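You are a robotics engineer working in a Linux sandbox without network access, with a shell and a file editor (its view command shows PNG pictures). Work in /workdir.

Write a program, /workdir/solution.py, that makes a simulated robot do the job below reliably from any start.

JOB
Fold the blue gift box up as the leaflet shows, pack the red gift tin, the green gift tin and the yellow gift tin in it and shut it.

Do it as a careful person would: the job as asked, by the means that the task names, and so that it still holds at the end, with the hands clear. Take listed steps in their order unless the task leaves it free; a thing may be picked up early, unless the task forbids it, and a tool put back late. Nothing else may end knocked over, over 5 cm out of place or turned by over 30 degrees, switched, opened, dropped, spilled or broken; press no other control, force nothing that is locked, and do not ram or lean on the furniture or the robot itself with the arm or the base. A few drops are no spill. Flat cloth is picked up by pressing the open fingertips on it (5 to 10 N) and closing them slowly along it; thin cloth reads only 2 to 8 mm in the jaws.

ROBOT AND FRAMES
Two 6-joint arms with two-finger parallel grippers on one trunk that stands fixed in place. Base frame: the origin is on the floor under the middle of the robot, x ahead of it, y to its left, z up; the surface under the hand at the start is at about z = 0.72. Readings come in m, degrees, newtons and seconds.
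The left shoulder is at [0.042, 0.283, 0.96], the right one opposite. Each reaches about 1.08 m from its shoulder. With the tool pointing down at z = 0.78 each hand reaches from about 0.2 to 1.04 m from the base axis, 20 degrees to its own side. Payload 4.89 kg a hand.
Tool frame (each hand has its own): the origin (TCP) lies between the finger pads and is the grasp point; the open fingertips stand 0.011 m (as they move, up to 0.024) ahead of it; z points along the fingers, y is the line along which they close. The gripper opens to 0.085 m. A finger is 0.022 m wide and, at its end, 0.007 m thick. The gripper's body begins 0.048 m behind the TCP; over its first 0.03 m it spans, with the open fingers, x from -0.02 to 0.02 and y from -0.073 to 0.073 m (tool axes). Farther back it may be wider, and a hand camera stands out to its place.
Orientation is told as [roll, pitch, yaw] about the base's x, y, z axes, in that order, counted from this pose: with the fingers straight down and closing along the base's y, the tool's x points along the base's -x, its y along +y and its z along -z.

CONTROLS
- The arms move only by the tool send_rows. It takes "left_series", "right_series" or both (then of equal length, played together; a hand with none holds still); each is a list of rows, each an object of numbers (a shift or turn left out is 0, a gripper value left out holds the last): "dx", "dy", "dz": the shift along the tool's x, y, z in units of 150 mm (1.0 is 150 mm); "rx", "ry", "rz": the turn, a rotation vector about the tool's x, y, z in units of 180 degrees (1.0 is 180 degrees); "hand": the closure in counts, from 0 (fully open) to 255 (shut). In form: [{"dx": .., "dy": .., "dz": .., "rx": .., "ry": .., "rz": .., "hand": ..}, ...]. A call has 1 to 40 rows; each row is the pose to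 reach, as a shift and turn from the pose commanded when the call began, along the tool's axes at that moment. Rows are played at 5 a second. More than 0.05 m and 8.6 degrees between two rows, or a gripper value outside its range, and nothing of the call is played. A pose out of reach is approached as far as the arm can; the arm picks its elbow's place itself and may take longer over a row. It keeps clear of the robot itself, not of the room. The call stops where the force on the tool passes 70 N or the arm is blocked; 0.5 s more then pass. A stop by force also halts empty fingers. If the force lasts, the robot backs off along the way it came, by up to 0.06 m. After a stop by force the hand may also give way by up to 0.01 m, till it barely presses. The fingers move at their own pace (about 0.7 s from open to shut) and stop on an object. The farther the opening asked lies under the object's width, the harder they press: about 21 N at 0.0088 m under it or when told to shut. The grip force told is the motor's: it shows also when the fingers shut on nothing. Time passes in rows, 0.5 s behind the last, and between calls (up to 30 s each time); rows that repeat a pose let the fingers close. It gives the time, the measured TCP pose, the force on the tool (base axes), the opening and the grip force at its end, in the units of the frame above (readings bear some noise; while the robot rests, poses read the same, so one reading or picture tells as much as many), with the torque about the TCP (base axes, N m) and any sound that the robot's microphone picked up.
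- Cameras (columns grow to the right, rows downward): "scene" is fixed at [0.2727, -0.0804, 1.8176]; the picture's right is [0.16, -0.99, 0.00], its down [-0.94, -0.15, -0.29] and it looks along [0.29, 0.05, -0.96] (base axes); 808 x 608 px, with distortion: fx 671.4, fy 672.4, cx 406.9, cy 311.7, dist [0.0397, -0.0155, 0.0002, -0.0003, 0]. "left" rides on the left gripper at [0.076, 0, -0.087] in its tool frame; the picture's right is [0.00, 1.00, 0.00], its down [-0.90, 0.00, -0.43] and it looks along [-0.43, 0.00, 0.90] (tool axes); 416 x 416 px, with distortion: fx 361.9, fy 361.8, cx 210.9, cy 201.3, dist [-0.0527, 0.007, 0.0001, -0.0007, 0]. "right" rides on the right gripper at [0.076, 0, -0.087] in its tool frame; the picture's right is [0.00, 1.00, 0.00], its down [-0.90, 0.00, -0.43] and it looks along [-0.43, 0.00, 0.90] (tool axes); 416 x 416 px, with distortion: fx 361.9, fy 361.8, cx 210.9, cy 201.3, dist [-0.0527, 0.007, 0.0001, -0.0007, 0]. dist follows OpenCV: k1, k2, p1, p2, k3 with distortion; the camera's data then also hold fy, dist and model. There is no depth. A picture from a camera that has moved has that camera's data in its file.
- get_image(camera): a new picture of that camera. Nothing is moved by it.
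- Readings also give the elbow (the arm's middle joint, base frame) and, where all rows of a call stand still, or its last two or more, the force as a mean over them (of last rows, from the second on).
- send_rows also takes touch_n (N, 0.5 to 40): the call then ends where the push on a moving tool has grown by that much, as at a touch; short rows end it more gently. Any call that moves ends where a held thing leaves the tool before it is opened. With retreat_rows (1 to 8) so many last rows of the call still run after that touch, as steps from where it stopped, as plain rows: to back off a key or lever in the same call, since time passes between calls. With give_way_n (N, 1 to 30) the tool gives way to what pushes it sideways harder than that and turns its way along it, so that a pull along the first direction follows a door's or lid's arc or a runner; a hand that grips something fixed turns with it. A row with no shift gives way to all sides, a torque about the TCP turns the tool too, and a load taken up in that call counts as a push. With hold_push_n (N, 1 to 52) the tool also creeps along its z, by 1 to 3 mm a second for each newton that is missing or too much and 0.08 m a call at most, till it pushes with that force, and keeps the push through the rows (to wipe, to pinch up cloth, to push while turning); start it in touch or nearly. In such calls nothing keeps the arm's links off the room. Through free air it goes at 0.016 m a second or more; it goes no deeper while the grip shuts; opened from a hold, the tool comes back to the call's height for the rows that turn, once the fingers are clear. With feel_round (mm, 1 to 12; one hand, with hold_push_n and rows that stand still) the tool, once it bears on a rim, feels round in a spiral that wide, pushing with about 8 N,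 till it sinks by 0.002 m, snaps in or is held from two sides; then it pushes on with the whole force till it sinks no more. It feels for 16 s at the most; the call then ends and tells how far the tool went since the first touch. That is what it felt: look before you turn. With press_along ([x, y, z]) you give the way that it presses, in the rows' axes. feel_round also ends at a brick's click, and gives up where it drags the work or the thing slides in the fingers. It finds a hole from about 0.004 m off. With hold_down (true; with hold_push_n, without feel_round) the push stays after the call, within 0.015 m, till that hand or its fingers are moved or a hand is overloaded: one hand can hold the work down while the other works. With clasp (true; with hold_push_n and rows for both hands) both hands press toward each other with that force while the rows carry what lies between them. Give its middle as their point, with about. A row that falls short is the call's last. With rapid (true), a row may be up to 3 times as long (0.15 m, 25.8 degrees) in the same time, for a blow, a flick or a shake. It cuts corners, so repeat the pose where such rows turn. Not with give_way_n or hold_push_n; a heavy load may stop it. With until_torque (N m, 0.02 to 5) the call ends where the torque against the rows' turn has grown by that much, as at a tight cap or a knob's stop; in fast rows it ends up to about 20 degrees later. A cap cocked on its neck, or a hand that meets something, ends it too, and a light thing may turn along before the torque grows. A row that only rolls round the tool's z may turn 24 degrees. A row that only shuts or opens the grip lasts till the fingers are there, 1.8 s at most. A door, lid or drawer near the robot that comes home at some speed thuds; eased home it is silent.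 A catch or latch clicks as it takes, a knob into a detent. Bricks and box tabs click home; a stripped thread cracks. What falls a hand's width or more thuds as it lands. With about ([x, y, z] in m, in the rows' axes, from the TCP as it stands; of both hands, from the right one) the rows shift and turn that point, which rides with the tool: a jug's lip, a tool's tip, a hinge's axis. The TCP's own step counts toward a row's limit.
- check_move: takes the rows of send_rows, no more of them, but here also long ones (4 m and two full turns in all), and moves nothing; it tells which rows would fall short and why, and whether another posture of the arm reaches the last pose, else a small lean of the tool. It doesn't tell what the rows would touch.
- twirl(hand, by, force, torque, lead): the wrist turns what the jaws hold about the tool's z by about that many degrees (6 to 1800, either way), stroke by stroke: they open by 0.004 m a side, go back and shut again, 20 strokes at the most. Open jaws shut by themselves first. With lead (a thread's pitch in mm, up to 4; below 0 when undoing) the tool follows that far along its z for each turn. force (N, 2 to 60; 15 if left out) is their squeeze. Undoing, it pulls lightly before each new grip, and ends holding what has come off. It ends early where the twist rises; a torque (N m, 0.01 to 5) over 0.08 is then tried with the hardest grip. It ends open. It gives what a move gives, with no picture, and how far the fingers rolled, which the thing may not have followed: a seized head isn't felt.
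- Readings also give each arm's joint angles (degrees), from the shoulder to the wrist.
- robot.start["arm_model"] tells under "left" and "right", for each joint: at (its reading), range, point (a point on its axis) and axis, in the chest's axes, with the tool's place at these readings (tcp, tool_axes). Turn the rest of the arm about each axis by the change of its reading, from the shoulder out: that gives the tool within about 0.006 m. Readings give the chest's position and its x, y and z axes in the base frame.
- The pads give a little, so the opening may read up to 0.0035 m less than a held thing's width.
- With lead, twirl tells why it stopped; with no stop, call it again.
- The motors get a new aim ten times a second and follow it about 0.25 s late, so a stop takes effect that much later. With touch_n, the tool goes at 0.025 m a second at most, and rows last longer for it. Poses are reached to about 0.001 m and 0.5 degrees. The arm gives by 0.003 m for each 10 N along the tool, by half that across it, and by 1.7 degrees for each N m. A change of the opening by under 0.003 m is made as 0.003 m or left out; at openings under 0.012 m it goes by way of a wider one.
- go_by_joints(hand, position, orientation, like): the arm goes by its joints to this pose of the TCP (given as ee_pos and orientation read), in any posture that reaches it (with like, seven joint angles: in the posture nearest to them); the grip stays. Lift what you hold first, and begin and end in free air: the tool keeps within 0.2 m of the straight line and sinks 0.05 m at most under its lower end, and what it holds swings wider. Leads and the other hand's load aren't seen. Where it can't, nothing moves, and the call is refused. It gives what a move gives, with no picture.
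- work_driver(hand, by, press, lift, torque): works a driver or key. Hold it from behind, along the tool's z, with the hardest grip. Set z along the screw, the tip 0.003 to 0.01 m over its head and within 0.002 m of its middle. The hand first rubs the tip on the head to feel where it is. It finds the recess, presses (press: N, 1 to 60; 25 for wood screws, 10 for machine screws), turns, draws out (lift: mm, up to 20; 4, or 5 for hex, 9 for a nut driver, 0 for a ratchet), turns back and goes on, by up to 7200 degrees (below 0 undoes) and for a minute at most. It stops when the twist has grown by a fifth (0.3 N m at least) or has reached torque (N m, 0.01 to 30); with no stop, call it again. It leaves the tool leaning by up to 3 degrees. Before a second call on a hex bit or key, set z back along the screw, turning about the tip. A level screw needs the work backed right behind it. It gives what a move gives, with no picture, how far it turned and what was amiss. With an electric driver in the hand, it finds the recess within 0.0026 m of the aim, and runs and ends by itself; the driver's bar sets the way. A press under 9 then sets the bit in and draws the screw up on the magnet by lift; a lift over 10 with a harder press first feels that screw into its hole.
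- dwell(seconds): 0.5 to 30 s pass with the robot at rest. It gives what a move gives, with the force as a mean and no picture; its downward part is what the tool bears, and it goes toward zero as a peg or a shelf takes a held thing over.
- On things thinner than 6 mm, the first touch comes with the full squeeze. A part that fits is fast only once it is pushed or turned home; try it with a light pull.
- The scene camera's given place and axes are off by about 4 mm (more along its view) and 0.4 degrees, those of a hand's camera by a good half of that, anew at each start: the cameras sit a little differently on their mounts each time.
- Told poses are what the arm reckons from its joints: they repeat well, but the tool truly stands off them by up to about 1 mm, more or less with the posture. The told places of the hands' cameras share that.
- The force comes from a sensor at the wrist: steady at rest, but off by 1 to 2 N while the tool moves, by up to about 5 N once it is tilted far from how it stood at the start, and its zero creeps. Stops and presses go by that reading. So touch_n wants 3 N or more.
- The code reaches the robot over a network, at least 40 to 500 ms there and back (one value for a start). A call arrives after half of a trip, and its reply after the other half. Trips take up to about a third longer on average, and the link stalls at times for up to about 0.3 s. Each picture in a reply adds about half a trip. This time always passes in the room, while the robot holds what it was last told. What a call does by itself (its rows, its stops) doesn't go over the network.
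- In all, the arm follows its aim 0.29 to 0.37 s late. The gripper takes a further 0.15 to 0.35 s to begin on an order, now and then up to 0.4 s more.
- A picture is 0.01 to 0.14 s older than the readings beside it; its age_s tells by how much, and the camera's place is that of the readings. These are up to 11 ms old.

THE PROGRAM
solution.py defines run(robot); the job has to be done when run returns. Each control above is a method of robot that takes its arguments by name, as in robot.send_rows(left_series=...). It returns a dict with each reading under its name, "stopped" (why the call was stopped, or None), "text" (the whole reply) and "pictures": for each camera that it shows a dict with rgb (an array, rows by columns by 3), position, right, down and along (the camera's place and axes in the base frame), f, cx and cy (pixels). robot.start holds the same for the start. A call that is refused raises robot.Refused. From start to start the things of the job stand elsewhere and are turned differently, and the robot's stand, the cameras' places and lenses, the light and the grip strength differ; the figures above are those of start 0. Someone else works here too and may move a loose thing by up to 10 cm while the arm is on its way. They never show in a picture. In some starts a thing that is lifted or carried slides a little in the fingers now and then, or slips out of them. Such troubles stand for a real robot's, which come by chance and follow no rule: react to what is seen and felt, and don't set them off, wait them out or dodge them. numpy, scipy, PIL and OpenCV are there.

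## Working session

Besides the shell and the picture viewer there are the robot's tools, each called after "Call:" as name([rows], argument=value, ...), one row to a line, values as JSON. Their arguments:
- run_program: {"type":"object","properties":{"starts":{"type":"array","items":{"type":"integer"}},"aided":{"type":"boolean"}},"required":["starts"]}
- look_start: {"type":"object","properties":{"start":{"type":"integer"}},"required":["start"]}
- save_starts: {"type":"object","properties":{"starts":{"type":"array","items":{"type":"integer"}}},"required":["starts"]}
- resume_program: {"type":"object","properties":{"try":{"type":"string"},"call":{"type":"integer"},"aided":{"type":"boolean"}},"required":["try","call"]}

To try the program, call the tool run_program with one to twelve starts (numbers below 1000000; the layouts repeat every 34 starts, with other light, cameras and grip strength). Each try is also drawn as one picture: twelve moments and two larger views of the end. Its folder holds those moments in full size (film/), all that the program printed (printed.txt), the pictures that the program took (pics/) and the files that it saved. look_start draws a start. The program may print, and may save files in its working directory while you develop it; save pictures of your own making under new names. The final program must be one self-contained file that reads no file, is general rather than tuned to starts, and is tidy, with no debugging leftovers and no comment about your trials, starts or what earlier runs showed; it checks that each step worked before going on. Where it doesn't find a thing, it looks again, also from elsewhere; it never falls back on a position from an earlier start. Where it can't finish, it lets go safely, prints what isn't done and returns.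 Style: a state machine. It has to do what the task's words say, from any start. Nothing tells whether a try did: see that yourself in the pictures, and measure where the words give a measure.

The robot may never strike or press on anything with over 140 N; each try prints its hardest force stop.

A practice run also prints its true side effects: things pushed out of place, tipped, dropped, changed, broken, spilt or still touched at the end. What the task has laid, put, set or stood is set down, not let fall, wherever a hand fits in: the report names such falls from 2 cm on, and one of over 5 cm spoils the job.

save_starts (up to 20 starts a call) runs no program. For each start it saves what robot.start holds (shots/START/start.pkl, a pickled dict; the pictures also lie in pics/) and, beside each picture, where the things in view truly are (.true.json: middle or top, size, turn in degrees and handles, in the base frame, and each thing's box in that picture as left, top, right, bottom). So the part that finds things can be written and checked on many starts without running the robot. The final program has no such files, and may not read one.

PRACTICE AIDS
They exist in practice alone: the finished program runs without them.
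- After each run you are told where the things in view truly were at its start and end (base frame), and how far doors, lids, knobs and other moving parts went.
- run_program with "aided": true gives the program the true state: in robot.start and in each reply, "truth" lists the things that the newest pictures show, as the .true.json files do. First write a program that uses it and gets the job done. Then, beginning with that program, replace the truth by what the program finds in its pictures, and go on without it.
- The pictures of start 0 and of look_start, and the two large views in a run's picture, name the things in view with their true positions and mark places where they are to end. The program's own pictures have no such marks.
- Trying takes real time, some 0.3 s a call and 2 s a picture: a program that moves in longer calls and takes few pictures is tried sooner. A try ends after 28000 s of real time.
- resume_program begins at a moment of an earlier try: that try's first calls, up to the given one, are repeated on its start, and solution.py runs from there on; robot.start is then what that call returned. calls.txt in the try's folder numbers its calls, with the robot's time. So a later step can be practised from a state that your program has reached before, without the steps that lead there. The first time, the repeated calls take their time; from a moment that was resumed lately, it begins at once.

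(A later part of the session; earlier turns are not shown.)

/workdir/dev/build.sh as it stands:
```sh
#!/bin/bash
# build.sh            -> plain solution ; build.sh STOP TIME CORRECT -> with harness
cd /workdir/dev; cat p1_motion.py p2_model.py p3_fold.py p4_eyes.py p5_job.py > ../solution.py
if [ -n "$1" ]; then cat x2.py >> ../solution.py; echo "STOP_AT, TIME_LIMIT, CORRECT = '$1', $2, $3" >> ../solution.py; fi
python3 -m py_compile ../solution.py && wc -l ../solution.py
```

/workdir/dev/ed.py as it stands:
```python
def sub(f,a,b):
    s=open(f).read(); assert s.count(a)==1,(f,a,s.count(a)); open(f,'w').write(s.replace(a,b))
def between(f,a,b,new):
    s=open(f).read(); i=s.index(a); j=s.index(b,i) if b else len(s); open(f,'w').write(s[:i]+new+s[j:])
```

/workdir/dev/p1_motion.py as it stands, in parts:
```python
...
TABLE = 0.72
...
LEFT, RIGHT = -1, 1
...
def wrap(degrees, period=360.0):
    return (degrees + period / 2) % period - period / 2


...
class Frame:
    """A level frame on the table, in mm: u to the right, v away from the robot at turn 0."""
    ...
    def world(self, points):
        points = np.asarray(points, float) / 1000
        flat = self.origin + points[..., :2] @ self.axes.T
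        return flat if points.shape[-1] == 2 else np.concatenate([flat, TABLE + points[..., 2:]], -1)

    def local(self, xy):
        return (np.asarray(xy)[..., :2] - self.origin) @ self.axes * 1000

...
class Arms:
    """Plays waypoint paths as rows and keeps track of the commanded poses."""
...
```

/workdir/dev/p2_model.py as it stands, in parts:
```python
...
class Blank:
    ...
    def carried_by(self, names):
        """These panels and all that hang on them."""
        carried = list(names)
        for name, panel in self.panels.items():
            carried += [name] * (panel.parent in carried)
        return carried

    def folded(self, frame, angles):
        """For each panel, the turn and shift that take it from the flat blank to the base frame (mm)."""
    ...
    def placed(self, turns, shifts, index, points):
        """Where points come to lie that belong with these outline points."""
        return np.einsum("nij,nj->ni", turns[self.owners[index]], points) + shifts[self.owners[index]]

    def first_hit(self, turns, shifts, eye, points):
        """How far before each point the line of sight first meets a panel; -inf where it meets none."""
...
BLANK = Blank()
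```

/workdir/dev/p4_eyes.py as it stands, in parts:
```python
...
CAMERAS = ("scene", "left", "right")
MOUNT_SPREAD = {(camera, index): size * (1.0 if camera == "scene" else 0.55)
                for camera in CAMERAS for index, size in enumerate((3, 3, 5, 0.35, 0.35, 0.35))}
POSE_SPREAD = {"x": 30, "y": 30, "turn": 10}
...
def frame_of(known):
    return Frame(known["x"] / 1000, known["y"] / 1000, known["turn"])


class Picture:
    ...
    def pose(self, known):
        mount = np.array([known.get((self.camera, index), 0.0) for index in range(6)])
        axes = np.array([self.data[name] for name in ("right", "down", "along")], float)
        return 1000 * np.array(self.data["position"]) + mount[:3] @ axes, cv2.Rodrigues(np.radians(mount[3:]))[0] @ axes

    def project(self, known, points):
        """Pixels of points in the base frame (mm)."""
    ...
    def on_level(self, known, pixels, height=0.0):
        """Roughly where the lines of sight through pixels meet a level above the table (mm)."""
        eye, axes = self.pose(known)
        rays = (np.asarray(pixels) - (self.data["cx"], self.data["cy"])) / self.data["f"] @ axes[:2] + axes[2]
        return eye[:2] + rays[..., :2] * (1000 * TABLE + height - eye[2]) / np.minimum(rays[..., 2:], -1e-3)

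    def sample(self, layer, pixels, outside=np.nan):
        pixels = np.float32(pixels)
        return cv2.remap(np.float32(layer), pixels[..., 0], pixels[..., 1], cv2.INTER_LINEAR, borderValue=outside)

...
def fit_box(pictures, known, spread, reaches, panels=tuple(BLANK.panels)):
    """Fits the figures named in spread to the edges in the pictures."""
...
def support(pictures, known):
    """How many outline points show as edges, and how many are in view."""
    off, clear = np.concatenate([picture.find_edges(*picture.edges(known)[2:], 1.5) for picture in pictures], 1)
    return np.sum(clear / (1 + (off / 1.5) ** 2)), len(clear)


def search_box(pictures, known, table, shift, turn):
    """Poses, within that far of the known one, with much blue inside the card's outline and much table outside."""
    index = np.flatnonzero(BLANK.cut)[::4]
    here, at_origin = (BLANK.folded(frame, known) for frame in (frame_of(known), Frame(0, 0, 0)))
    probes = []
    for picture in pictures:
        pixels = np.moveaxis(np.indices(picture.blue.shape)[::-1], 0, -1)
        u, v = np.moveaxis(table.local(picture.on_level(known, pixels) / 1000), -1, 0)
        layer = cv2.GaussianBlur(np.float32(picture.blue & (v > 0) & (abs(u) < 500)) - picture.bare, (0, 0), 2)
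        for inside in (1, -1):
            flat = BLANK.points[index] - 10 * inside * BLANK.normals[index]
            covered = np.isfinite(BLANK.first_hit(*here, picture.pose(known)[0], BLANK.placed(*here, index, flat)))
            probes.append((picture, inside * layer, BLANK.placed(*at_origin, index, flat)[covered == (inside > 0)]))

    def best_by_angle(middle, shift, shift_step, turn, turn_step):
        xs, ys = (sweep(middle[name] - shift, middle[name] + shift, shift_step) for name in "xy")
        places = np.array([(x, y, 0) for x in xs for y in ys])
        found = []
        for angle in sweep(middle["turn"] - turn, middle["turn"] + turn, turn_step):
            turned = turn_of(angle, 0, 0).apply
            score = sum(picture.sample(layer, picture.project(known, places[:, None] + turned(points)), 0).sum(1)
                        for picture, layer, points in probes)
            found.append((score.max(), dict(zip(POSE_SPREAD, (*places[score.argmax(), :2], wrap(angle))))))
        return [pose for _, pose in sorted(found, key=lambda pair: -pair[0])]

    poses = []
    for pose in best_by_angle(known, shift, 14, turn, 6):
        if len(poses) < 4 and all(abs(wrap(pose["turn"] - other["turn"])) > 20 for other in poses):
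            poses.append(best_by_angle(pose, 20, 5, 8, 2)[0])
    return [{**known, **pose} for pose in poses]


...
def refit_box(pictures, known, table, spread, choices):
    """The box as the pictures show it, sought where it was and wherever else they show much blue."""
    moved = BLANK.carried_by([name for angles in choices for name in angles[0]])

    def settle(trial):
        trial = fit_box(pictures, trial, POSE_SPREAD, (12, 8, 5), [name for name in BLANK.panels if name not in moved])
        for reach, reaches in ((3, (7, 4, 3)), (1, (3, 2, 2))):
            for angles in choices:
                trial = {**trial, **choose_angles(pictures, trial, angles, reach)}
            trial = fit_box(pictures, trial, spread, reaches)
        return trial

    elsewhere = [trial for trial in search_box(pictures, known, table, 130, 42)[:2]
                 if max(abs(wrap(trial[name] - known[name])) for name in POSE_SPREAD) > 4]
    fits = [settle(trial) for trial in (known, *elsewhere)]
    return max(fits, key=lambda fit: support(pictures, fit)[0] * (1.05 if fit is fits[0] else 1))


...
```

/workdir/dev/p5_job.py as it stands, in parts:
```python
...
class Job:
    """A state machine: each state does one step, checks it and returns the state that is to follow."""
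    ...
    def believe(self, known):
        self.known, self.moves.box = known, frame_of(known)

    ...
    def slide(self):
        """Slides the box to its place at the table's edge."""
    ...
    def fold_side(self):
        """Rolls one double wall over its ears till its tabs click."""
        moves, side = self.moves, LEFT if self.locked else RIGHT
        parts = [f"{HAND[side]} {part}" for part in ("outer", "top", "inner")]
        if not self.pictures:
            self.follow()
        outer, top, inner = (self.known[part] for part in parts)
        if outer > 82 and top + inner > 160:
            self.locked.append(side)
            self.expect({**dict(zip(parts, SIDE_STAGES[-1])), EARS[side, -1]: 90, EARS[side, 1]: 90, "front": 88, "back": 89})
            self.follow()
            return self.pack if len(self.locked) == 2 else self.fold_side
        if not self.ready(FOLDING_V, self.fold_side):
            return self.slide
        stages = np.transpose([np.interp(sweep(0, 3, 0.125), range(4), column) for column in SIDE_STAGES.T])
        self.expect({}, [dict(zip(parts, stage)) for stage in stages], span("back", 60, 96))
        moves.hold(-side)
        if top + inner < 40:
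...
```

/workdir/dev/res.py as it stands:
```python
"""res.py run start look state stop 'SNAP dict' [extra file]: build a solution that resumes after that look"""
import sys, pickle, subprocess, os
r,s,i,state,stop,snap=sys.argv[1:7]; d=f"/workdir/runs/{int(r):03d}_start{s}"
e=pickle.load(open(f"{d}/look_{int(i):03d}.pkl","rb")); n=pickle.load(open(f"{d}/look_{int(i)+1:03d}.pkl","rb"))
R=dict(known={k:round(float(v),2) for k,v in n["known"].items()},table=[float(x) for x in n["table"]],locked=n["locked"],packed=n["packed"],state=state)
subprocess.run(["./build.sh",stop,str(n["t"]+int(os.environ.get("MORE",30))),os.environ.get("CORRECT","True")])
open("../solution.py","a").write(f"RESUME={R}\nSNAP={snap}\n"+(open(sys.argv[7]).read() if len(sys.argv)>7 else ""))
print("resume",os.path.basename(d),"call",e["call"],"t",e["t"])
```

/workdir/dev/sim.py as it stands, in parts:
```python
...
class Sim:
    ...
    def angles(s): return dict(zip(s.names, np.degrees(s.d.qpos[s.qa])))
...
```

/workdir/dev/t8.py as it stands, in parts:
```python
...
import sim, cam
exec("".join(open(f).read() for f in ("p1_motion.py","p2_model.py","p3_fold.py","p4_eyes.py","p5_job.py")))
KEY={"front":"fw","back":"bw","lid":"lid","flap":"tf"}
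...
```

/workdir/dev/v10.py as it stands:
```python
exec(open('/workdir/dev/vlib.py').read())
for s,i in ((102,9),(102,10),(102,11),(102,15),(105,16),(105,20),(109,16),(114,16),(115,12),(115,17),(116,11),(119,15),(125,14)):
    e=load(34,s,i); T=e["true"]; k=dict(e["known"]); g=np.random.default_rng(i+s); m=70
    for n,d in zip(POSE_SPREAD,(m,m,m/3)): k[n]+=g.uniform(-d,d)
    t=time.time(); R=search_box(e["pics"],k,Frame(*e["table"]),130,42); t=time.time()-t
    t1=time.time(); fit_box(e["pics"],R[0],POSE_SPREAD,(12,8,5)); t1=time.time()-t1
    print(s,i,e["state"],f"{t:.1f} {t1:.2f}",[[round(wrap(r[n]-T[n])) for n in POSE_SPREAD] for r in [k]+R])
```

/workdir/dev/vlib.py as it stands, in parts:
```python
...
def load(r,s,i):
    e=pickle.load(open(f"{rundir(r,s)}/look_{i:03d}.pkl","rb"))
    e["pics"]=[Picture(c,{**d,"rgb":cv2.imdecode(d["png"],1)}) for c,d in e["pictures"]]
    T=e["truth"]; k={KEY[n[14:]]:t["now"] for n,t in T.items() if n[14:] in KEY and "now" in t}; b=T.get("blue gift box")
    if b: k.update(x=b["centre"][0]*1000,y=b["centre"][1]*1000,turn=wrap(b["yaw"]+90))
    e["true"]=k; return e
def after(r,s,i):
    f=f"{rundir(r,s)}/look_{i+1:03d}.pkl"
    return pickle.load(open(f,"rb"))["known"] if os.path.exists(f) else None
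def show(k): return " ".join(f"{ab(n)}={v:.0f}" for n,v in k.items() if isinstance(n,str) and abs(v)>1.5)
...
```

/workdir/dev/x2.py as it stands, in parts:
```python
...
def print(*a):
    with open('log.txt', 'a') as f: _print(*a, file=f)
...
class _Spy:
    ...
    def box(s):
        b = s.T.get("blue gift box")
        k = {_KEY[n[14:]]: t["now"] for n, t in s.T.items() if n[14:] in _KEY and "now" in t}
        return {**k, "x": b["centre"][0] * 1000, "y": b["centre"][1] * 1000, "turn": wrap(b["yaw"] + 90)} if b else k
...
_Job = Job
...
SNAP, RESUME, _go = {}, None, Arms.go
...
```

```bash
cd /workdir/dev; python3 - <<'EOF'
from ed import *
between('p4_eyes.py','def search_box','    def best_by_angle','''def search_box(pictures, known, table, shift, turn):
    """Poses, within that far of the known one, with blue just inside the card's outline and table just outside."""
    index = np.flatnonzero(BLANK.cut)[::3]
    inside, outside = (BLANK.points[index] + step * BLANK.normals[index] for step in (-8, 8))
    here, at_origin = (BLANK.folded(frame, known) for frame in (frame_of(known), Frame(0, 0, 0)))
    probes = []
    for picture in pictures:
        pixels = np.moveaxis(np.indices(picture.blue.shape)[::-1], 0, -1)
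        u, v = np.moveaxis(table.local(picture.on_level(known, pixels) / 1000), -1, 0)
        card = picture.blue & (v > 0) & (abs(u) < 500)
        free = np.isinf(BLANK.first_hit(*here, picture.pose(known)[0], BLANK.placed(*here, index, outside)))
        probes.append((picture, [(cv2.GaussianBlur(np.float32(layer), (0, 0), 2), BLANK.placed(*at_origin, index, flat)[free])
                                 for layer, flat in ((card, inside), (picture.bare, outside))]))

''')
sub('p4_eyes.py','''            score = sum(picture.sample(layer, picture.project(known, places[:, None] + turned(points)), 0).sum(1)
                        for picture, layer, points in probes)
''','''            score = sum(np.prod([picture.sample(layer, picture.project(known, places[:, None] + turned(points)), 0)
                                 for layer, points in pair], 0).sum(1) for picture, pair in probes)
''')
sub('p4_eyes.py','best_by_angle(known, shift, 14, turn, 6)','best_by_angle(known, shift, 10, turn, 5)')
sub('p4_eyes.py','best_by_angle(pose, 20, 5, 8, 2)','best_by_angle(pose, 16, 4, 6, 2)')
EOF
python3 v10.py; ls; sed -n 1,40p v2.py
```

```text
102 9 fold_back 0.2 0.04 [[-47, -47, -1], [3, -3, -1], [-45, 37, -23], [69, -31, 19], [-73, 71, -37]]
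102 10 fold_front 0.2 0.04 [[-55, 48, 14], [4, -2, 0], [-32, 22, -17], [59, -20, 16], [67, 14, 39]]
102 11 slide 0.2 0.04 [[-51, -49, -17], [13, 1, 1], [-29, 25, -18], [51, -15, -41], [67, -15, 19]]
102 15 slide 0.2 0.05 [[49, -48, 5], [-3, -2, -1], [-33, 20, -16], [33, -8, 16], [19, 12, 42]]
105 16 fold_front 0.2 0.04 [[18, -28, 16], [2, -2, 0], [6, 2, -15], [32, 8, 46], [66, -28, 25]]
105 20 fold_side 0.2 0.04 [[49, 0, -5], [5, 0, 0], [43, -10, 16], [-51, 80, -42], [83, -4, 31]]
109 16 fold_ears 0.2 0.04 [[54, -1, -8], [16, 3, -1], [22, -1, 18], [22, -1, -19], [0, -3, -52]]
114 16 slide 0.2 0.04 [[-11, -59, -9], [-5, 1, -2], [19, 1, -48], [-31, 11, -26], [49, -3, 17]]
115 12 fold_front 0.3 0.05 [[-63, -41, -8], [1, 3, -1], [67, 25, -26], [19, -31, 23], [17, -19, -44]]
115 17 slide 0.2 0.05 [[-54, 43, 11], [-4, 3, -1], [-34, 13, -26], [48, -1, 18], [22, 23, 39]]
116 11 fold_back 0.2 0.04 [[-59, -41, -10], [1, -1, 0], [-11, -35, -17], [39, -31, 18], [-33, 11, -54]]
119 15 slide 0.1 0.04 [[61, 0, 2], [-5, 0, 0], [21, -20, -40], [21, 16, 39]]
125 14 fold_side 0.2 0.05 [[-12, 11, -16], [4, 1, 1], [32, -3, -52], [-6, -1, -18], [28, 7, 24]]
build.sh
cam.py
crop.py
drv.py
e1.py
e2.py
e3.py
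e4.py
e5.py
e6.py
ed.py
lib0.py
mont.py
old
p1_motion.py
p2_model.py
p3_fold.py
p4_eyes.py
p5_job.py
ref.npy
res.py
sim.py
snaps.py
st_back.pkl
st_ears.pkl
st_flap.pkl
st_folded.pkl
st_pressed.pkl
st_roll.pkl
t1.py
t2.py
t3.py
t4.py
t5.py
t6.py
t7.py
t8.py
t9.py
v1.py
v10.py
v2.py
v3.py
v4.py
v5.py
v6.py
v7.py
v8.py
v9.py
vlib.py
x0.py
x1.py
x2.py
x3.py
xa.py
from cam import *
import sys
exec(open("p1_motion.py").read()+open("p2_model.py").read())
print({tuple(truth(s)[n]["size"]) for s in range(34) for n in truth(s) if "tin" in n or n=="blue gift box"}, len(BLANK.points))
ref=loadpic("../runs/026_start31/pics/"+sorted(f for f in __import__("os").listdir("../runs/026_start31/pics") if f.endswith("right.png"))[-1])
def handpic(way):
    o,ax=tool_pose(way); p=dict(ref); p["position"]=o+ax@[0.076,0,-0.087]; p["right"]=ax@[0,1,0]; p["down"]=ax@[-0.903,0,-0.43]; p["along"]=ax@[-0.43,0,0.903]; return p
box=Frame(0.58,0,0)
W=dict(front=78,back=78); E={f"{s} {t} ear":77 for s in ("left","right") for t in ("front","back")}
S={f"{s} {t}":90 for s in ("left","right") for t in ("outer","top","inner","front ear","back ear")}
stages=[{},{**W},{**W,**E,"right outer":34,"right inner":50},{**S,"front":88,"back":88,"right wing":90},{**S,"front":88,"back":88,"right wing":90,"left wing":90,"lid":-35,"flap":75}]
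poses=eval(sys.argv[1]); rows=[]
for ps in poses:
    row=[]
    for a in stages:
        p=handpic(box.at(*ps)); im=np.full((416,416,3),200,np.uint8); T,Sh=BLANK.folded(box,a)
        for i,pn in enumerate(BLANK.panels.values()):
            P=(np.pad(pn.outline,((0,0),(0,1)))@T[i].T+Sh[i])/1000; cv2.polylines(im,[np.int32(project(p,P))],True,(200,60,0),1)
        im[(ref["rgb"].max(2)<60)&(np.arange(416)[:,None]>240)]//=2
        row.append(cv2.resize(im,(280,280),interpolation=cv2.INTER_AREA))
    rows.append(np.hstack(row))
cv2.imwrite("../v/a.png",np.vstack(rows))
```

```bash
cd /workdir/dev; time python3 v7.py [34] 70 | cut -c1-200 | grep -v "rt+1[0-9] ri-1[0-9]$" | grep -v "fold_side.*e-1[0-9]$"; head -30 v3.py; head -12 v4.py; ls ../shots | wc -l
```

```text
34 114 L15 fold_side 1s 373/927 back=89 front=88 x+13
34 114 L17 fold_side 2s 537/862 back=88 front=88 rt+14 lfe-10 ri-14
34 119 L16 fold_side 2s 565/891 back=89 front=88 rt+10 lfe-18 ri-10
34 126 L11 fold_back 5s 318/627 back=76 front=0 lbe+10
34 126 L15 fold_side 1s 356/905 back=89 front=88 x+12
34 128 L15 slide 1s 387/905 back=89 front=88 rw-8
34 132 L12 fold_ears 4s 516/810 back=74 front=70 rfe+34
34 132 L15 fold_side 1s 384/914 back=89 front=88 x+14
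34 134 L16 fold_side 1s 327/933 back=89 front=88 x+12
34 134 L18 fold_side 2s 511/870 back=88 front=88 rt+15 lfe-10 ri-15
218 rms [1.9  0.45 0.33] least support 0.34842944168569395
from vlib import *
ims=[]
for s in range(34):
    st=start(s); P=[Picture(c,st["pictures"][c]) for c in CAMERAS]; T=truth(s); b=T["blue gift box"]
    tb=find_table(P[:1],{},Frame(0.55,0,0),200)
    ks=[fit_box(P,k,{**POSE_SPREAD,**MOUNT_SPREAD},(12,9,6,4,2.5,2)) for k in search_box(P,dict(x=tb[0].origin[0]*1000+200,y=0,turn=0),tb[0],300,180)]
    ks.sort(key=lambda k:-support(P,k)[0]); k=ks[0]
    err=lambda k:(round(k["x"]-b["centre"][0]*1000,1),round(k["y"]-b["centre"][1]*1000,1),round(wrap(k["turn"]-90-b["yaw"]),1))
    o=[]
    for c in HUES:
        t=T.get(c+" gift tin")
        for p in P:
            r=fit_tin(p,k,c)
            if r and t:
                e=np.hypot(*(r[0].origin-t["centre"][:2]))*1000; o.append(f"{c[0]}{p.camera[0]}:{e:.0f},{abs(wrap(r[0].turn-t['yaw'],180)):.0f}/{r[1]:.1f}")
                if r[1]<6 and len(ims)<48 and (p.camera!="scene" or r[1]>1.8):
                    m=tin_pixels(p,c); x,y=np.int32(np.argwhere(m).mean(0)[::-1]); im=p.data["rgb"][...,::-1].copy(); h=85 if p.camera!="scene" else 45
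                    im=cv2.resize(im,None,fx=2,fy=2,interpolation=cv2.INTER_CUBIC); cv2.polylines(im,[cv2.convexHull(np.int32(p.project(k,r[0].world(tin_outline())*1000)*2+.5))],True,(255,0,255),1)
                    ims.append(cv2.resize(cv2.getRectSubPix(im,(h*4,h*4),(2.*x,2.*y)),(180,180),interpolation=cv2.INTER_AREA))
    print(s,np.int32(err(k)),[int(support(P,k)[0]) for k in ks[:2]]," ".join(o))
sheet(ims,8)
from vlib import *
ims=[]
for st in range(34):
    s=start(st); T=truth(st); row=[]
    for colour in ("red","green","yellow"):
        t=T[colour+" gift tin"]; out=[]
        for c in CAMERAS:
            p=Picture(c,s["pictures"][c]); q=p.project({},np.array(t["centre"])*1000)
            f=fit_tin(p,{},colour); inside=(0<q[0]<p.blue.shape[1] and 0<q[1]<p.blue.shape[0])
            if f and (inside or f[1]<2.5): out.append(f"{c[0]}{f[1]:.1f}/{np.linalg.norm(f[0].origin-t['centre'][:2])*1000:.0f}")
            elif inside: out.append(c[0]+"-")
            if colour==sys.argv[1] and c=="scene" and inside:
34
real	3m17.845s
user	6m21.052s
sys	0m2.932s
```

```bash
cd /workdir/dev; cat > v10.py <<'EOF'
exec(open('/workdir/dev/vlib.py').read())
for s,i in ((114,15),(126,15),(132,15),(134,16)):
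    e=load(34,s,i); T=e["true"]; k=dict(e["known"]); g=np.random.default_rng(i+s); m=70
    for n,d in zip(POSE_SPREAD,(m,m,m/3)): k[n]+=g.uniform(-d,d)
    R=search_box(e["pics"],k,Frame(*e["table"]),130,42)
    er=lambda r:[round(wrap(r[n]-T[n])) for n in POSE_SPREAD]
    print(s,i,e["state"],er(k),er(R[0]),[er(fit_box(e["pics"],R[0],POSE_SPREAD,rs)) for rs in ((12,8,5),(8,5),(6,4))], show(k))
EOF
python3 v10.py
```

```text
114 15 fold_side [-16, -37, 19] [8, -1, 1] [[13, 0, 1], [12, 0, 2], [11, -1, 3]] front=88 back=89 lfe=80 lbe=72 lw=11 rfe=90 rbe=90 rw=3 ro=90 rt=94 ri=85 x=524 y=-39 turn=18
126 15 fold_side [33, 70, -23] [7, 0, 1] [[11, 1, 0], [9, 0, 2], [9, 0, 2]] front=88 back=89 lfe=72 lbe=76 lw=9 rfe=90 rbe=90 rw=3 ro=90 rt=94 ri=85 x=721 y=69 turn=-20
132 15 fold_side [69, 40, 6] [9, 0, 1] [[14, 0, 0], [14, 0, 1], [14, 0, 1]] front=88 back=89 lfe=84 lbe=72 lw=8 rfe=90 rbe=90 ro=90 rt=94 ri=85 x=608 y=38 turn=4
134 16 fold_side [-69, 61, 14] [7, 1, 1] [[12, -1, 1], [11, -1, 3], [9, -1, 3]] front=88 back=89 lfe=80 lbe=72 lw=10 rfe=90 rbe=90 rw=3 ro=90 rt=94 ri=85 x=622 y=58 turn=10
```

```bash
cd /workdir/dev; python3 - <<'EOF'
from ed import *
sub('p4_eyes.py','moved = BLANK.carried_by([name for angles in choices for name in angles[0]])','moved = BLANK.carried_by(["lid", *(name for angles in choices for name in angles[0])])')
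sub('p5_job.py','EARS[side, 1]: 90, "front": 88, "back": 89})','EARS[side, 1]: 90, "front": 88})')
EOF
time python3 v7.py [34] 70 | cut -c1-200 | grep -v "rt+1[0-9] ri-1[0-9]$" | grep -v "fold_side.*e-1[0-9]$"
cat > v11.py <<'EOF'
"""survey regression on saved first looks"""
exec(open('/workdir/dev/vlib.py').read())
import multiprocessing
def one(d):
    r,s=int(d.split("/")[-1][:3]),int(d.split("start")[1]); e=load(r,s,1); T=e["true"]; P=e["pics"]
    if e["state"]!="survey" or "x" not in T: return
    tb=Frame(*e["table"]); middle=dict(zip(POSE_SPREAD,(*tb.world((0,200))*1000,0))); t=time.time()
    R=search_box(P,{**dict.fromkeys(BLANK.panels,0.0),**middle},tb,300,180)
    fits=[fit_box(P,k,{**POSE_SPREAD,**MOUNT_SPREAD},(12,9,6,4,2.5,2)) for k in R]; S=[support(P,k) for k in fits]; j=int(np.argmax([x[0] for x in S]))
    return f"{r} {s} {time.time()-t:.0f}s j={j} {S[j][0]:.0f}/{S[j][1]} "+str([round(wrap(fits[j][n]-T[n])) for n in POSE_SPREAD])
if __name__=="__main__": print(*[x for x in multiprocessing.Pool(2).map(one,[d for d in sorted(glob.glob("/workdir/runs/0*")) if os.path.exists(d+"/look_001.pkl")]) if x],sep="; ")
EOF
python3 v11.py
```

```text
34 114 L15 fold_side 1s 277/923 back=89 front=88 rw+11 x+10 turn+3
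34 114 L17 fold_side 2s 537/862 back=88 front=88 rt+14 lfe-10 ri-14
34 119 L16 fold_side 2s 565/891 back=89 front=88 rt+10 lfe-18 ri-10
34 126 L11 fold_back 4s 318/627 back=76 front=0 lbe+10
34 132 L12 fold_ears 4s 516/810 back=74 front=70 rfe+34
34 132 L15 fold_side 1s 384/914 back=89 front=88 x+14
34 134 L16 fold_side 1s 282/936 back=89 front=88 rw+8 x+9 turn+3
34 134 L18 fold_side 2s 511/870 back=88 front=88 rt+15 lfe-10 ri-15
218 rms [1.51 0.46 0.42] least support 0.2997897867674714
27 34 7s j=0 589/674 [-3, 0, 0]; 27 36 7s j=0 583/687 [-2, -1, 1]; 27 39 7s j=0 581/701 [-1, -1, 0]; 27 51 8s j=0 572/708 [2, 0, 1]; 27 58 8s j=0 450/690 [2, -1, -1]; 27 66 7s j=0 487/677 [-2, 0, 0]; 28 70 7s j=0 596/694 [-1, 1, 0]; 28 73 8s j=0 575/697 [-1, -1, 0]; 28 76 7s j=0 634/688 [2, 0, 0]; 28 80 8s j=0 585/693 [-2, -1, 0]; 28 85 8s j=0 556/713 [0, -1, 0]; 28 92 7s j=0 432/697 [0, 1, -1]; 28 95 8s j=0 578/713 [-1, -1, 0]; 28 99 7s j=0 627/669 [-2, -1, 0]; 34 102 7s j=0 584/674 [-1, -2, 0]; 34 105 8s j=0 623/705 [0, 0, 0]; 34 109 8s j=0 477/694 [-1, 1, 0]; 34 114 8s j=0 579/699 [-1, 2, 0]; 34 115 7s j=0 557/675 [-2, 0, 1]; 34 116 7s j=0 606/678 [-1, -1, 0]; 34 119 8s j=0 568/713 [1, 0, 0]; 34 125 7s j=0 605/733 [0, -1, 0]; 34 126 7s j=0 463/694 [0, 0, 0]; 34 128 8s j=0 590/702 [-1, 0, 0]; 34 132 6s j=0 612/697 [-1, 0, 0]; 34 134 6s j=0 497/685 [1, 0, 0]
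real	2m57.551s
user	5m41.927s
sys	0m2.011s
```

```bash
cd /workdir/dev; cat > v12.py <<'EOF'
exec(open('/workdir/dev/vlib.py').read())
e=load(34,116,16); k=after(34,116,16); print(show(k), e["table"]); print({n:v for n,v in e["reply"].items() if "joint" in n or "force" in n})
class R:
    start={**e["reply"],"pictures":{p.camera:p.data for p in e["pics"]}}
    class Refused(Exception): pass
    def send_rows(s,**kw): raise SystemExit
j=Job(R()); j.believe(k); j.moves.table=Frame(*e["table"]); j.arms.way=e["ways"]; j.after_slide=(22,None)
ar=Arms.as_rows
def spy(s,side,track):
    if side==LEFT:
        for i,w in enumerate(track): print(i+1,j.moves.box.local(w[:2]).round(1),round((w[2]-TABLE)*1000,1),w[3:].round(1))
    return ar(s,side,track)
Arms.as_rows=spy; j.slide()
EOF
python3 v12.py; ls ../runs/034_start116 ../runs/034_start116/film | head -70 | tr '\n' ' '; cat ../runs/034_start116/printed.txt | head
```

```text
front=88 back=89 lid=-4 lfe=72 lbe=76 lw=6 rfe=90 rbe=90 rw=-3 ro=90 rt=94 ri=85 x=590 y=2 turn=3 (np.float64(0.5038497544055037), np.float64(0.0), np.float64(0.25))
{'left_force': [-1.3, -0.2, -0.5], 'left_grip_force': 21.8, 'left_joint angles': [2.2, -4.7, 0.0, 117.1, 124.1, 74.4, 4.1], 'right_force': [-1.7, 1.5, 0.0], 'right_grip_force': 24.1, 'right_joint angles': [2.6, -4.4, 0.0, 116.8, 124.3, 74.6, 3.9]}
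1 [-186.3  -44.8] 270.1 [ -7.  -10.8  16.4   0.   45. ]
2 [-174.4  -40.4] 255.1 [-14.2 -10.6  16.9   0.   45. ]
3 [-162.4  -36.1] 240.2 [-21.5 -10.4  17.4   0.   45. ]
4 [-150.5  -31.7] 225.2 [-28.7 -10.1  17.8   0.   45. ]
5 [-138.6  -27.4] 210.3 [-35.9  -9.9  18.3   0.   45. ]
6 [-126.6  -23.1] 195.4 [-43.2  -9.7  18.8   0.   45. ]
7 [-114.7  -18.7] 180.4 [-50.4  -9.4  19.2   0.   45. ]
8 [-102.7  -14.4] 165.5 [-57.7  -9.2  19.7   0.   45. ]
9 [-90.8 -10. ] 150.5 [-64.9  -9.   20.2   0.   45. ]
10 [-78.9  -5.7] 135.6 [-72.1  -8.7  20.6   0.   45. ]
11 [-66.9  -1.3] 120.7 [-79.4  -8.5  21.1   0.   45. ]
12 [-55.   3.] 105.7 [-86.6  -8.3  21.5   0.   45. ]
13 [-55.   3.] 83.2 [-86.6  -8.3  21.5   0.   40. ]
14 [-55.   3.] 60.7 [-86.6  -8.3  21.5   0.   35. ]
15 [-55.   3.] 38.2 [-86.6  -8.3  21.5   0.   30. ]
16 [-55.   3.] 15.7 [-86.6  -8.3  21.5   0.   25. ]
17 [-55.   3.] 10.7 [-86.6  -8.3  21.5   0.   18.3]
18 [-55.   3.] 5.7 [-86.6  -8.3  21.5   0.   11.7]
19 [-55.   3.] 0.7 [-86.6  -8.3  21.5   0.    5. ]
20 [-55.   3.] 0.7 [-86.6  -8.3  21.5   0.   15. ]
21 [-55.2  -5. ] 0.7 [-87.   -8.1  21.6   0.   15. ]
22 [-55.5 -13. ] 0.7 [-87.4  -8.   21.7   0.   15. ]
23 [-55.7 -21.1] 0.7 [-87.8  -7.8  21.7   0.   15. ]
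24 [-55.9 -29.1] 0.7 [-88.2  -7.7  21.8   0.   15. ]
25 [-56.1 -36.4] 0.7 [-88.6  -7.5  21.8   0.   15. ]
26 [-56.3 -43.6] 0.7 [-89.   -7.4  21.9   0.   15. ]
27 [-56.5 -50.9] 0.7 [-89.4  -7.2  21.9   0.   15. ]
28 [-56.7 -58.2] 0.7 [-89.8  -7.1  22.    0.   15. ]
29 [-56.7 -58.2] 0.7 [-89.8  -7.1  22.    0.   15. ]
30 [-56.7 -58.2] 5.7 [-89.8  -7.1  22.    0.   12. ]
31 [-56.7 -58.2] 10.7 [-89.8  -7.1  22.    0.    9. ]
32 [-56.7 -58.2] 15.7 [-89.8  -7.1  22.    0.    6. ]
33 [-56.7 -58.2] 40.7 [-89.8  -7.1  22.    0.   12. ]
34 [-56.7 -58.2] 65.7 [-89.8  -7.1  22.    0.   18. ]
35 [-56.7 -58.2] 90.7 [-89.8  -7.1  22.    0.   24. ]
36 [-56.7 -58.2] 115.7 [-89.8  -7.1  22.    0.   30. ]
../runs/034_start116: calls.txt film film.png log.txt look_000.pkl look_001.pkl look_002.pkl look_003.pkl look_004.pkl look_005.pkl look_006.pkl look_007.pkl look_008.pkl look_009.pkl look_010.pkl look_011.pkl look_012.pkl look_013.pkl look_014.pkl look_015.pkl look_016.pkl look_017.pkl look_018.pkl look_019.pkl look_020.pkl look_021.pkl look_022.pkl look_023.pkl look_024.pkl look_025.pkl look_026.pkl look_027.pkl look_028.pkl look_029.pkl look_030.pkl look_031.pkl pics printed.txt solution.py  ../runs/034_start116/film: 00_0s.png 01_37s.png 02_76s.png 03_126s.png 04_204s.png 05_293s.png 06_422s.png 07_507s.png 08_547s.png 09_612s.png 10_707s.png 11_755s.png shut ['red', 'green', 'yellow']
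```

```bash
cd /workdir/dev; MORE=22 CORRECT=False python3 res.py 34 116 16 fold_side none '{"slide":(1,["scene","left"])}'
```

```text
1487 ../solution.py
resume 034_start116 call 131 t 385.4
```

Call:
resume_program(try="034_start116", call=131, aided=true)

```text
start 116: the program ran to its end; ended at 431 s after 45 calls; force stops 0; side effects: tin gift is still touched; picture: runs/035_start116/film.png
truly, at the start (base frame, m): blue gift box middle [0.663, -0.043, 0.721], turned -90.0 degrees; red gift tin middle [0.602, -0.263, 0.733], turned 112.0 degrees; blue gift box inside top [0.667, -0.043, 0.722], turned -90.0 degrees; green gift tin middle [0.786, -0.287, 0.731], turned -166.0 degrees; yellow gift tin middle [0.637, 0.415, 0.731], turned 34.0 degrees; blue gift box left inner wall middle [0.664, 0.155, 0.721], turned to -0.0 degrees (shut 90.0, open 0.0); blue gift box left wall top middle [0.664, 0.127, 0.721], turned to -0.0 degrees (shut 90.0, open 0.0); blue gift box left front ear middle [0.573, 0.1, 0.721], turned to 0.0 degrees (shut 90.0, open 0.0); blue gift box left outer wall middle [0.663, 0.099, 0.721], turned to -0.0 degrees (shut 90.0, open 0.0); blue gift box right front ear middle [0.571, -0.185, 0.721], turned to -0.0 degrees (shut 90.0, open 0.0); blue gift box right inner wall middle [0.662, -0.241, 0.721], turned to -0.0 degrees (shut 90.0, open 0.0); blue gift box right wall top middle [0.662, -0.213, 0.721], turned to -0.0 degrees (shut 90.0, open 0.0); blue gift box right outer wall middle [0.662, -0.185, 0.721], turned to -0.0 degrees (shut 90.0, open 0.0); blue gift box left back ear middle [0.754, 0.099, 0.721], turned to 0.0 degrees (shut 90.0, open 0.0); blue gift box right back ear middle [0.752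, -0.186, 0.721], turned to 0.0 degrees (shut 90.0, open 0.0); blue gift box front wall middle [0.571, -0.042, 0.721], turned to 0.0 degrees (shut 90.0, open 0.0)
truly, at the end (base frame, m): blue gift box middle [0.53, 0.0, 0.721], turned -90.0 degrees; red gift tin middle [0.574, -0.349, 0.731], turned 112.0 degrees; blue gift box inside top [0.534, 0.0, 0.722], turned -90.0 degrees; green gift tin middle [0.799, -0.31, 0.731], turned -166.0 degrees; yellow gift tin middle [0.637, 0.415, 0.731], turned 34.0 degrees; blue gift box right inner wall middle [0.53, -0.111, 0.747], turned to 83.7 degrees (shut 90.0, open 0.0); blue gift box right outer wall middle [0.53, -0.116, 0.747], turned to 89.5 degrees (shut 90.0, open 0.0); blue gift box right wall top middle [0.53, -0.114, 0.773], turned to 95.5 degrees (shut 90.0, open 0.0); blue gift box right front ear middle [0.492, -0.114, 0.747], turned to 89.6 degrees (shut 90.0, open 0.0); blue gift box right back ear middle [0.568, -0.114, 0.747], turned to 89.6 degrees (shut 90.0, open 0.0); blue gift box front wall middle [0.462, -0.001, 0.747], turned to 87.0 degrees (shut 90.0, open 0.0); blue gift box back wall middle [0.597, 0.0, 0.747], turned to 87.2 degrees (shut 90.0, open 0.0); blue gift box lid middle [0.602, 0.0, 0.838], turned to -0.4 degrees (shut 90.0, open 0.0); blue gift box right lid wing middle [0.603, -0.127, 0.841], turned to -0.7 degrees (shut 90.0, open 0.0); blue gift box left back ear middle [0.568, 0.119, 0.747], turned to 77.9 degrees (shut 90.0, open 0.0); blue gift box left front ear middle [0.49, 0.121, 0.747], turned to 72.9 degrees (shut 90.0, open 0.0)
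truly, parts that move: blue gift box left inner wall turns from 90 (shut) to 0 (open) degrees: -0 at the start, -0 to -0 on the way, -0 at the end; blue gift box left wall top turns from 90 (shut) to 0 (open) degrees: -0 at the start, -0 to 0.1 on the way, 0.1 at the end; blue gift box left front ear turns from 90 (shut) to 0 (open) degrees: 0 at the start, -71.9 to 140.3 on the way, 72.9 at the end; blue gift box left outer wall turns from 90 (shut) to 0 (open) degrees: -0 at the start, -0 to 1.5 on the way, 0.3 at the end; blue gift box right front ear turns from 90 (shut) to 0 (open) degrees: -0 at the start, -71.9 to 153.6 on the way, 89.6 at the end; blue gift box right inner wall turns from 90 (shut) to 0 (open) degrees: -0 at the start, -0.2 to 137.2 on the way, 83.7 at the end; blue gift box right wall top turns from 90 (shut) to 0 (open) degrees: -0 at the start, -0 to 95.6 on the way, 95.5 at the end; blue gift box right outer wall turns from 90 (shut) to 0 (open) degrees: -0 at the start, -0.1 to 91.5 on the way, 89.5 at the end
fold_side []
```

```bash
cd /workdir/dev; cat ../runs/035_start116/log.txt | cut -c1-200; cat snaps.py; ls ../runs/035_start116 | tr '\n' ' '
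```

```text
> fold_side #0 t=0 F=0
  L0 follow 1s sup 545/915 err -0.2 -0.0 0.3 | lw=8 rt=96 lfe=73 rfe=90 ro=90 ri=84 lbe=78 x=590 turn=3
> slide #4 t=390 F=2
   S0 slide lF=[-1, 1, 0] w=0 rF=[-2, 2, 0] w=0 rt=96 lw=8 rw=-1 lid=-1 ri=84 ro=90 rbe=90 rfe=90 lbe=78 lfe=73 flap=-0 x=590 y=2 turn=3
   S1 slide lF=[0, 0, 0] w=0 rF=[-2, 2, 0] w=0 lo=1 front=87 back=87 lt=0
   S2 slide lF=[-3, 0, 11] w=0 rF=[-4, 2, 10] w=0
   S3 slide lF=[-3, 0, 11] w=0 rF=[-4, 2, 10] w=0
   S4 slide lF=[3, 2, 10] w=0 rF=[0, 1, 10] w=0 x=576
   S5 slide lF=[1, 2, 10] w=0 rF=[2, 0, 9] w=0 x=560
   S6 slide lF=[4, 2, 10] w=0 rF=[2, 0, 10] w=0 x=546
   S7 slide lF=[2, 4, 9] w=0 rF=[0, -1, 9] w=0 x=530
   S8 slide lF=[1, 2, 10] w=0 rF=[-1, -1, 10] w=0
   S9 slide lF=[0, 0, -1] w=0 rF=[-2, 2, 0] w=0
   S10 slide lF=[-1, 0, -1] w=0 rF=[-2, 1, -1] w=0
  L1 follow 1s sup 393/922 err -0.8 -0.4 -0.1 | rbe=90 x=529 turn=0
> fold_side #41 t=424 F=12
END time 431.0
cpu 2
import sys, cv2, numpy as np
d=sys.argv[1]; ims=[]
for k in sys.argv[2].split(","):
    for c in sys.argv[3].split(","):
        im=cv2.imread(f"../runs/{d}/snap_{int(k):03d}_{c}.png")
        if c=="scene":
            x,y,h=map(int,sys.argv[4].split(",")); im=cv2.resize(im[max(0,y-h):y+h,x-h:x+h],(416,416),interpolation=cv2.INTER_CUBIC)
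        ims.append(cv2.putText(im.copy(),k,(5,20),0,0.7,(0,0,255),2))
n=int(sys.argv[5]) if len(sys.argv)>5 else 4; ims+=[ims[0]*0]*(-len(ims)%n)
cv2.imwrite("../v/a.png",np.vstack([np.hstack(ims[i:i+n]) for i in range(0,len(ims),n)]))
calls.txt film film.png log.txt look_000.pkl look_001.pkl pics printed.txt snap_000_left.png snap_000_scene.png snap_001_left.png snap_001_scene.png snap_002_left.png snap_002_scene.png snap_003_left.png snap_003_scene.png snap_004_left.png snap_004_scene.png snap_005_left.png snap_005_scene.png snap_006_left.png snap_006_scene.png snap_007_left.png snap_007_scene.png snap_008_left.png snap_008_scene.png snap_009_left.png snap_009_scene.png snap_010_left.png snap_010_scene.png solution.py 
```

```bash
cd /workdir/dev; cat > xb.py <<'EOF'
_ways=pickle_ways=%s
def run(robot):
    spy=_Spy.__new__(_Spy); spy._r, spy.start, spy.Refused, spy.T, spy.calls, spy.t, spy.most, spy.stroke = robot, robot.start, robot.Refused, {}, 0, 0, 0, ""
    class R:
        start={**robot.start,"pictures":{c:robot.start["pictures"].get(c) or next(iter(robot.start["pictures"].values())) for c in CAMERAS}}; Refused=robot.Refused; stroke=""
        def send_rows(s,**kw):
            r=robot.send_rows(**kw); print(r["text"]); return r
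    j=_Job(R()); j.believe(RESUME["known"]); j.moves.table=Frame(*RESUME["table"]); j.arms.way={k:np.array(v) for k,v in _ways.items()}
    j.after_slide=(22,None); j.follow=lambda:None
    try: j.slide()
    except Setback as e: print(e)
EOF
python3 - <<'EOF'
import pickle
e=pickle.load(open("/workdir/runs/034_start116/look_016.pkl","rb"))
s=open("xb.py").read()%({k:v.tolist() for k,v in e["ways"].items()},); open("xb2.py","w").write(s)
EOF
MORE=22 CORRECT=False python3 res.py 34 116 16 fold_side none '{}' xb2.py; python3 snaps.py 035_start116 2,5 scene,left 300,330,190 4
```

```text
1487 ../solution.py
resume 034_start116 call 131 t 385.4
```

View /workdir/v/a.png

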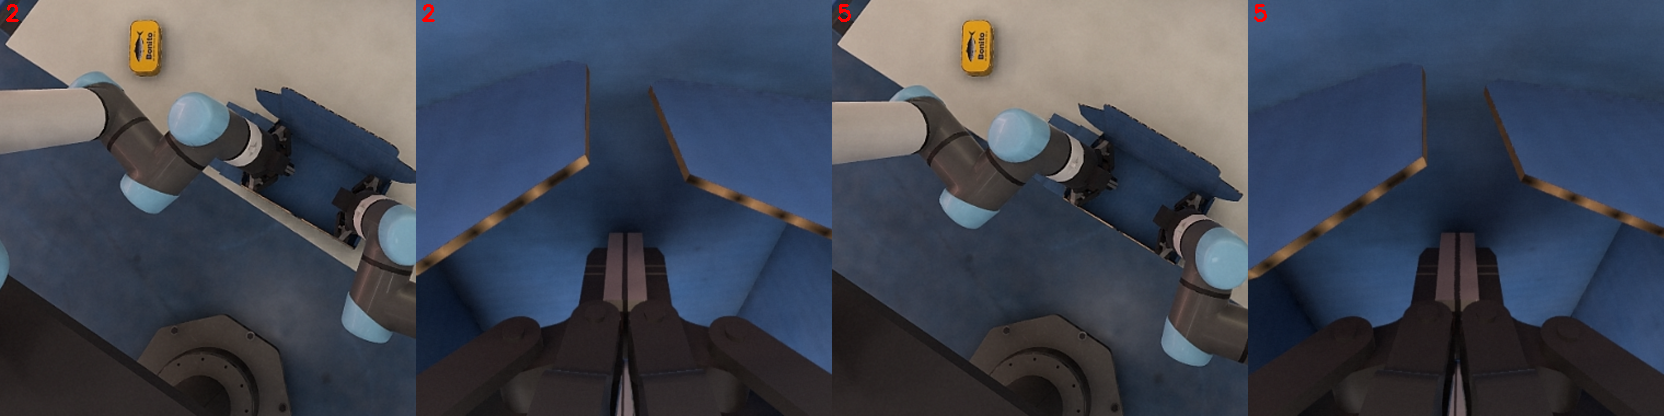

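Call:
resume_program(try="034_start116", call=131)

```text
start 116: the program ran to its end; ended at 395 s after 1 calls; force stops 0; side effects: none; picture: runs/036_start116/film.png
truly, at the start (base frame, m): blue gift box middle [0.663, -0.043, 0.721], turned -90.0 degrees; red gift tin middle [0.602, -0.263, 0.733], turned 112.0 degrees; blue gift box inside top [0.667, -0.043, 0.722], turned -90.0 degrees; green gift tin middle [0.786, -0.287, 0.731], turned -166.0 degrees; yellow gift tin middle [0.637, 0.415, 0.731], turned 34.0 degrees; blue gift box left inner wall middle [0.664, 0.155, 0.721], turned to -0.0 degrees (shut 90.0, open 0.0); blue gift box left wall top middle [0.664, 0.127, 0.721], turned to -0.0 degrees (shut 90.0, open 0.0); blue gift box left front ear middle [0.573, 0.1, 0.721], turned to 0.0 degrees (shut 90.0, open 0.0); blue gift box left outer wall middle [0.663, 0.099, 0.721], turned to -0.0 degrees (shut 90.0, open 0.0); blue gift box right front ear middle [0.571, -0.185, 0.721], turned to -0.0 degrees (shut 90.0, open 0.0); blue gift box right inner wall middle [0.662, -0.241, 0.721], turned to -0.0 degrees (shut 90.0, open 0.0); blue gift box right wall top middle [0.662, -0.213, 0.721], turned to -0.0 degrees (shut 90.0, open 0.0); blue gift box right outer wall middle [0.662, -0.185, 0.721], turned to -0.0 degrees (shut 90.0, open 0.0); blue gift box left back ear middle [0.754, 0.099, 0.721], turned to 0.0 degrees (shut 90.0, open 0.0); blue gift box right back ear middle [0.752, -0.186, 0.721], turned to 0.0 degrees (shut 90.0, open 0.0); blue gift box front wall middle [0.571, -0.042, 0.721], turned to 0.0 degrees (shut 90.0, open 0.0)
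truly, at the end (base frame, m): blue gift box middle [0.529, 0.0, 0.721], turned -90.0 degrees; red gift tin middle [0.574, -0.349, 0.731], turned 112.0 degrees; blue gift box inside top [0.533, 0.0, 0.722], turned -90.0 degrees; green gift tin middle [0.799, -0.31, 0.731], turned -166.0 degrees; yellow gift tin middle [0.637, 0.415, 0.731], turned 34.0 degrees; blue gift box left lid wing middle [0.597, 0.127, 0.841], turned to 7.8 degrees (shut 90.0, open 0.0); blue gift box right wall top middle [0.529, -0.114, 0.773], turned to 95.5 degrees (shut 90.0, open 0.0); blue gift box right lid wing middle [0.602, -0.127, 0.841], turned to -0.7 degrees (shut 90.0, open 0.0); blue gift box lid middle [0.6, 0.0, 0.838], turned to -0.4 degrees (shut 90.0, open 0.0); blue gift box right inner wall middle [0.529, -0.111, 0.747], turned to 83.7 degrees (shut 90.0, open 0.0); blue gift box right outer wall middle [0.529, -0.116, 0.747], turned to 89.5 degrees (shut 90.0, open 0.0); blue gift box tuck flap middle [0.605, 0.0, 0.925], turned to -0.0 degrees (shut 90.0, open 0.0); blue gift box right front ear middle [0.491, -0.114, 0.747], turned to 89.6 degrees (shut 90.0, open 0.0); blue gift box right back ear middle [0.567, -0.114, 0.747], turned to 89.6 degrees (shut 90.0, open 0.0); blue gift box left front ear middle [0.489, 0.122, 0.747], turned to 72.9 degrees (shut 90.0, open 0.0); blue gift box left back ear middle [0.567, 0.12, 0.747], turned to 77.9 degrees (shut 90.0, open 0.0)
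truly, parts that move: blue gift box left inner wall turns from 90 (shut) to 0 (open) degrees: -0 at the start, -0 to -0 on the way, -0 at the end; blue gift box left wall top turns from 90 (shut) to 0 (open) degrees: -0 at the start, -0 to -0 on the way, -0 at the end; blue gift box left front ear turns from 90 (shut) to 0 (open) degrees: 0 at the start, 0 to 73 on the way, 72.9 at the end; blue gift box left outer wall turns from 90 (shut) to 0 (open) degrees: -0 at the start, -0 to -0 on the way, -0 at the end; blue gift box right front ear turns from 90 (shut) to 0 (open) degrees: -0 at the start, -0 to 89.6 on the way, 89.6 at the end; blue gift box right inner wall turns from 90 (shut) to 0 (open) degrees: -0 at the start, -0 to 83.7 on the way, 83.7 at the end; blue gift box right wall top turns from 90 (shut) to 0 (open) degrees: -0 at the start, -0 to 95.6 on the way, 95.5 at the end; blue gift box right outer wall turns from 90 (shut) to 0 (open) degrees: -0 at the start, -0 to 89.5 on the way, 89.5 at the end
```

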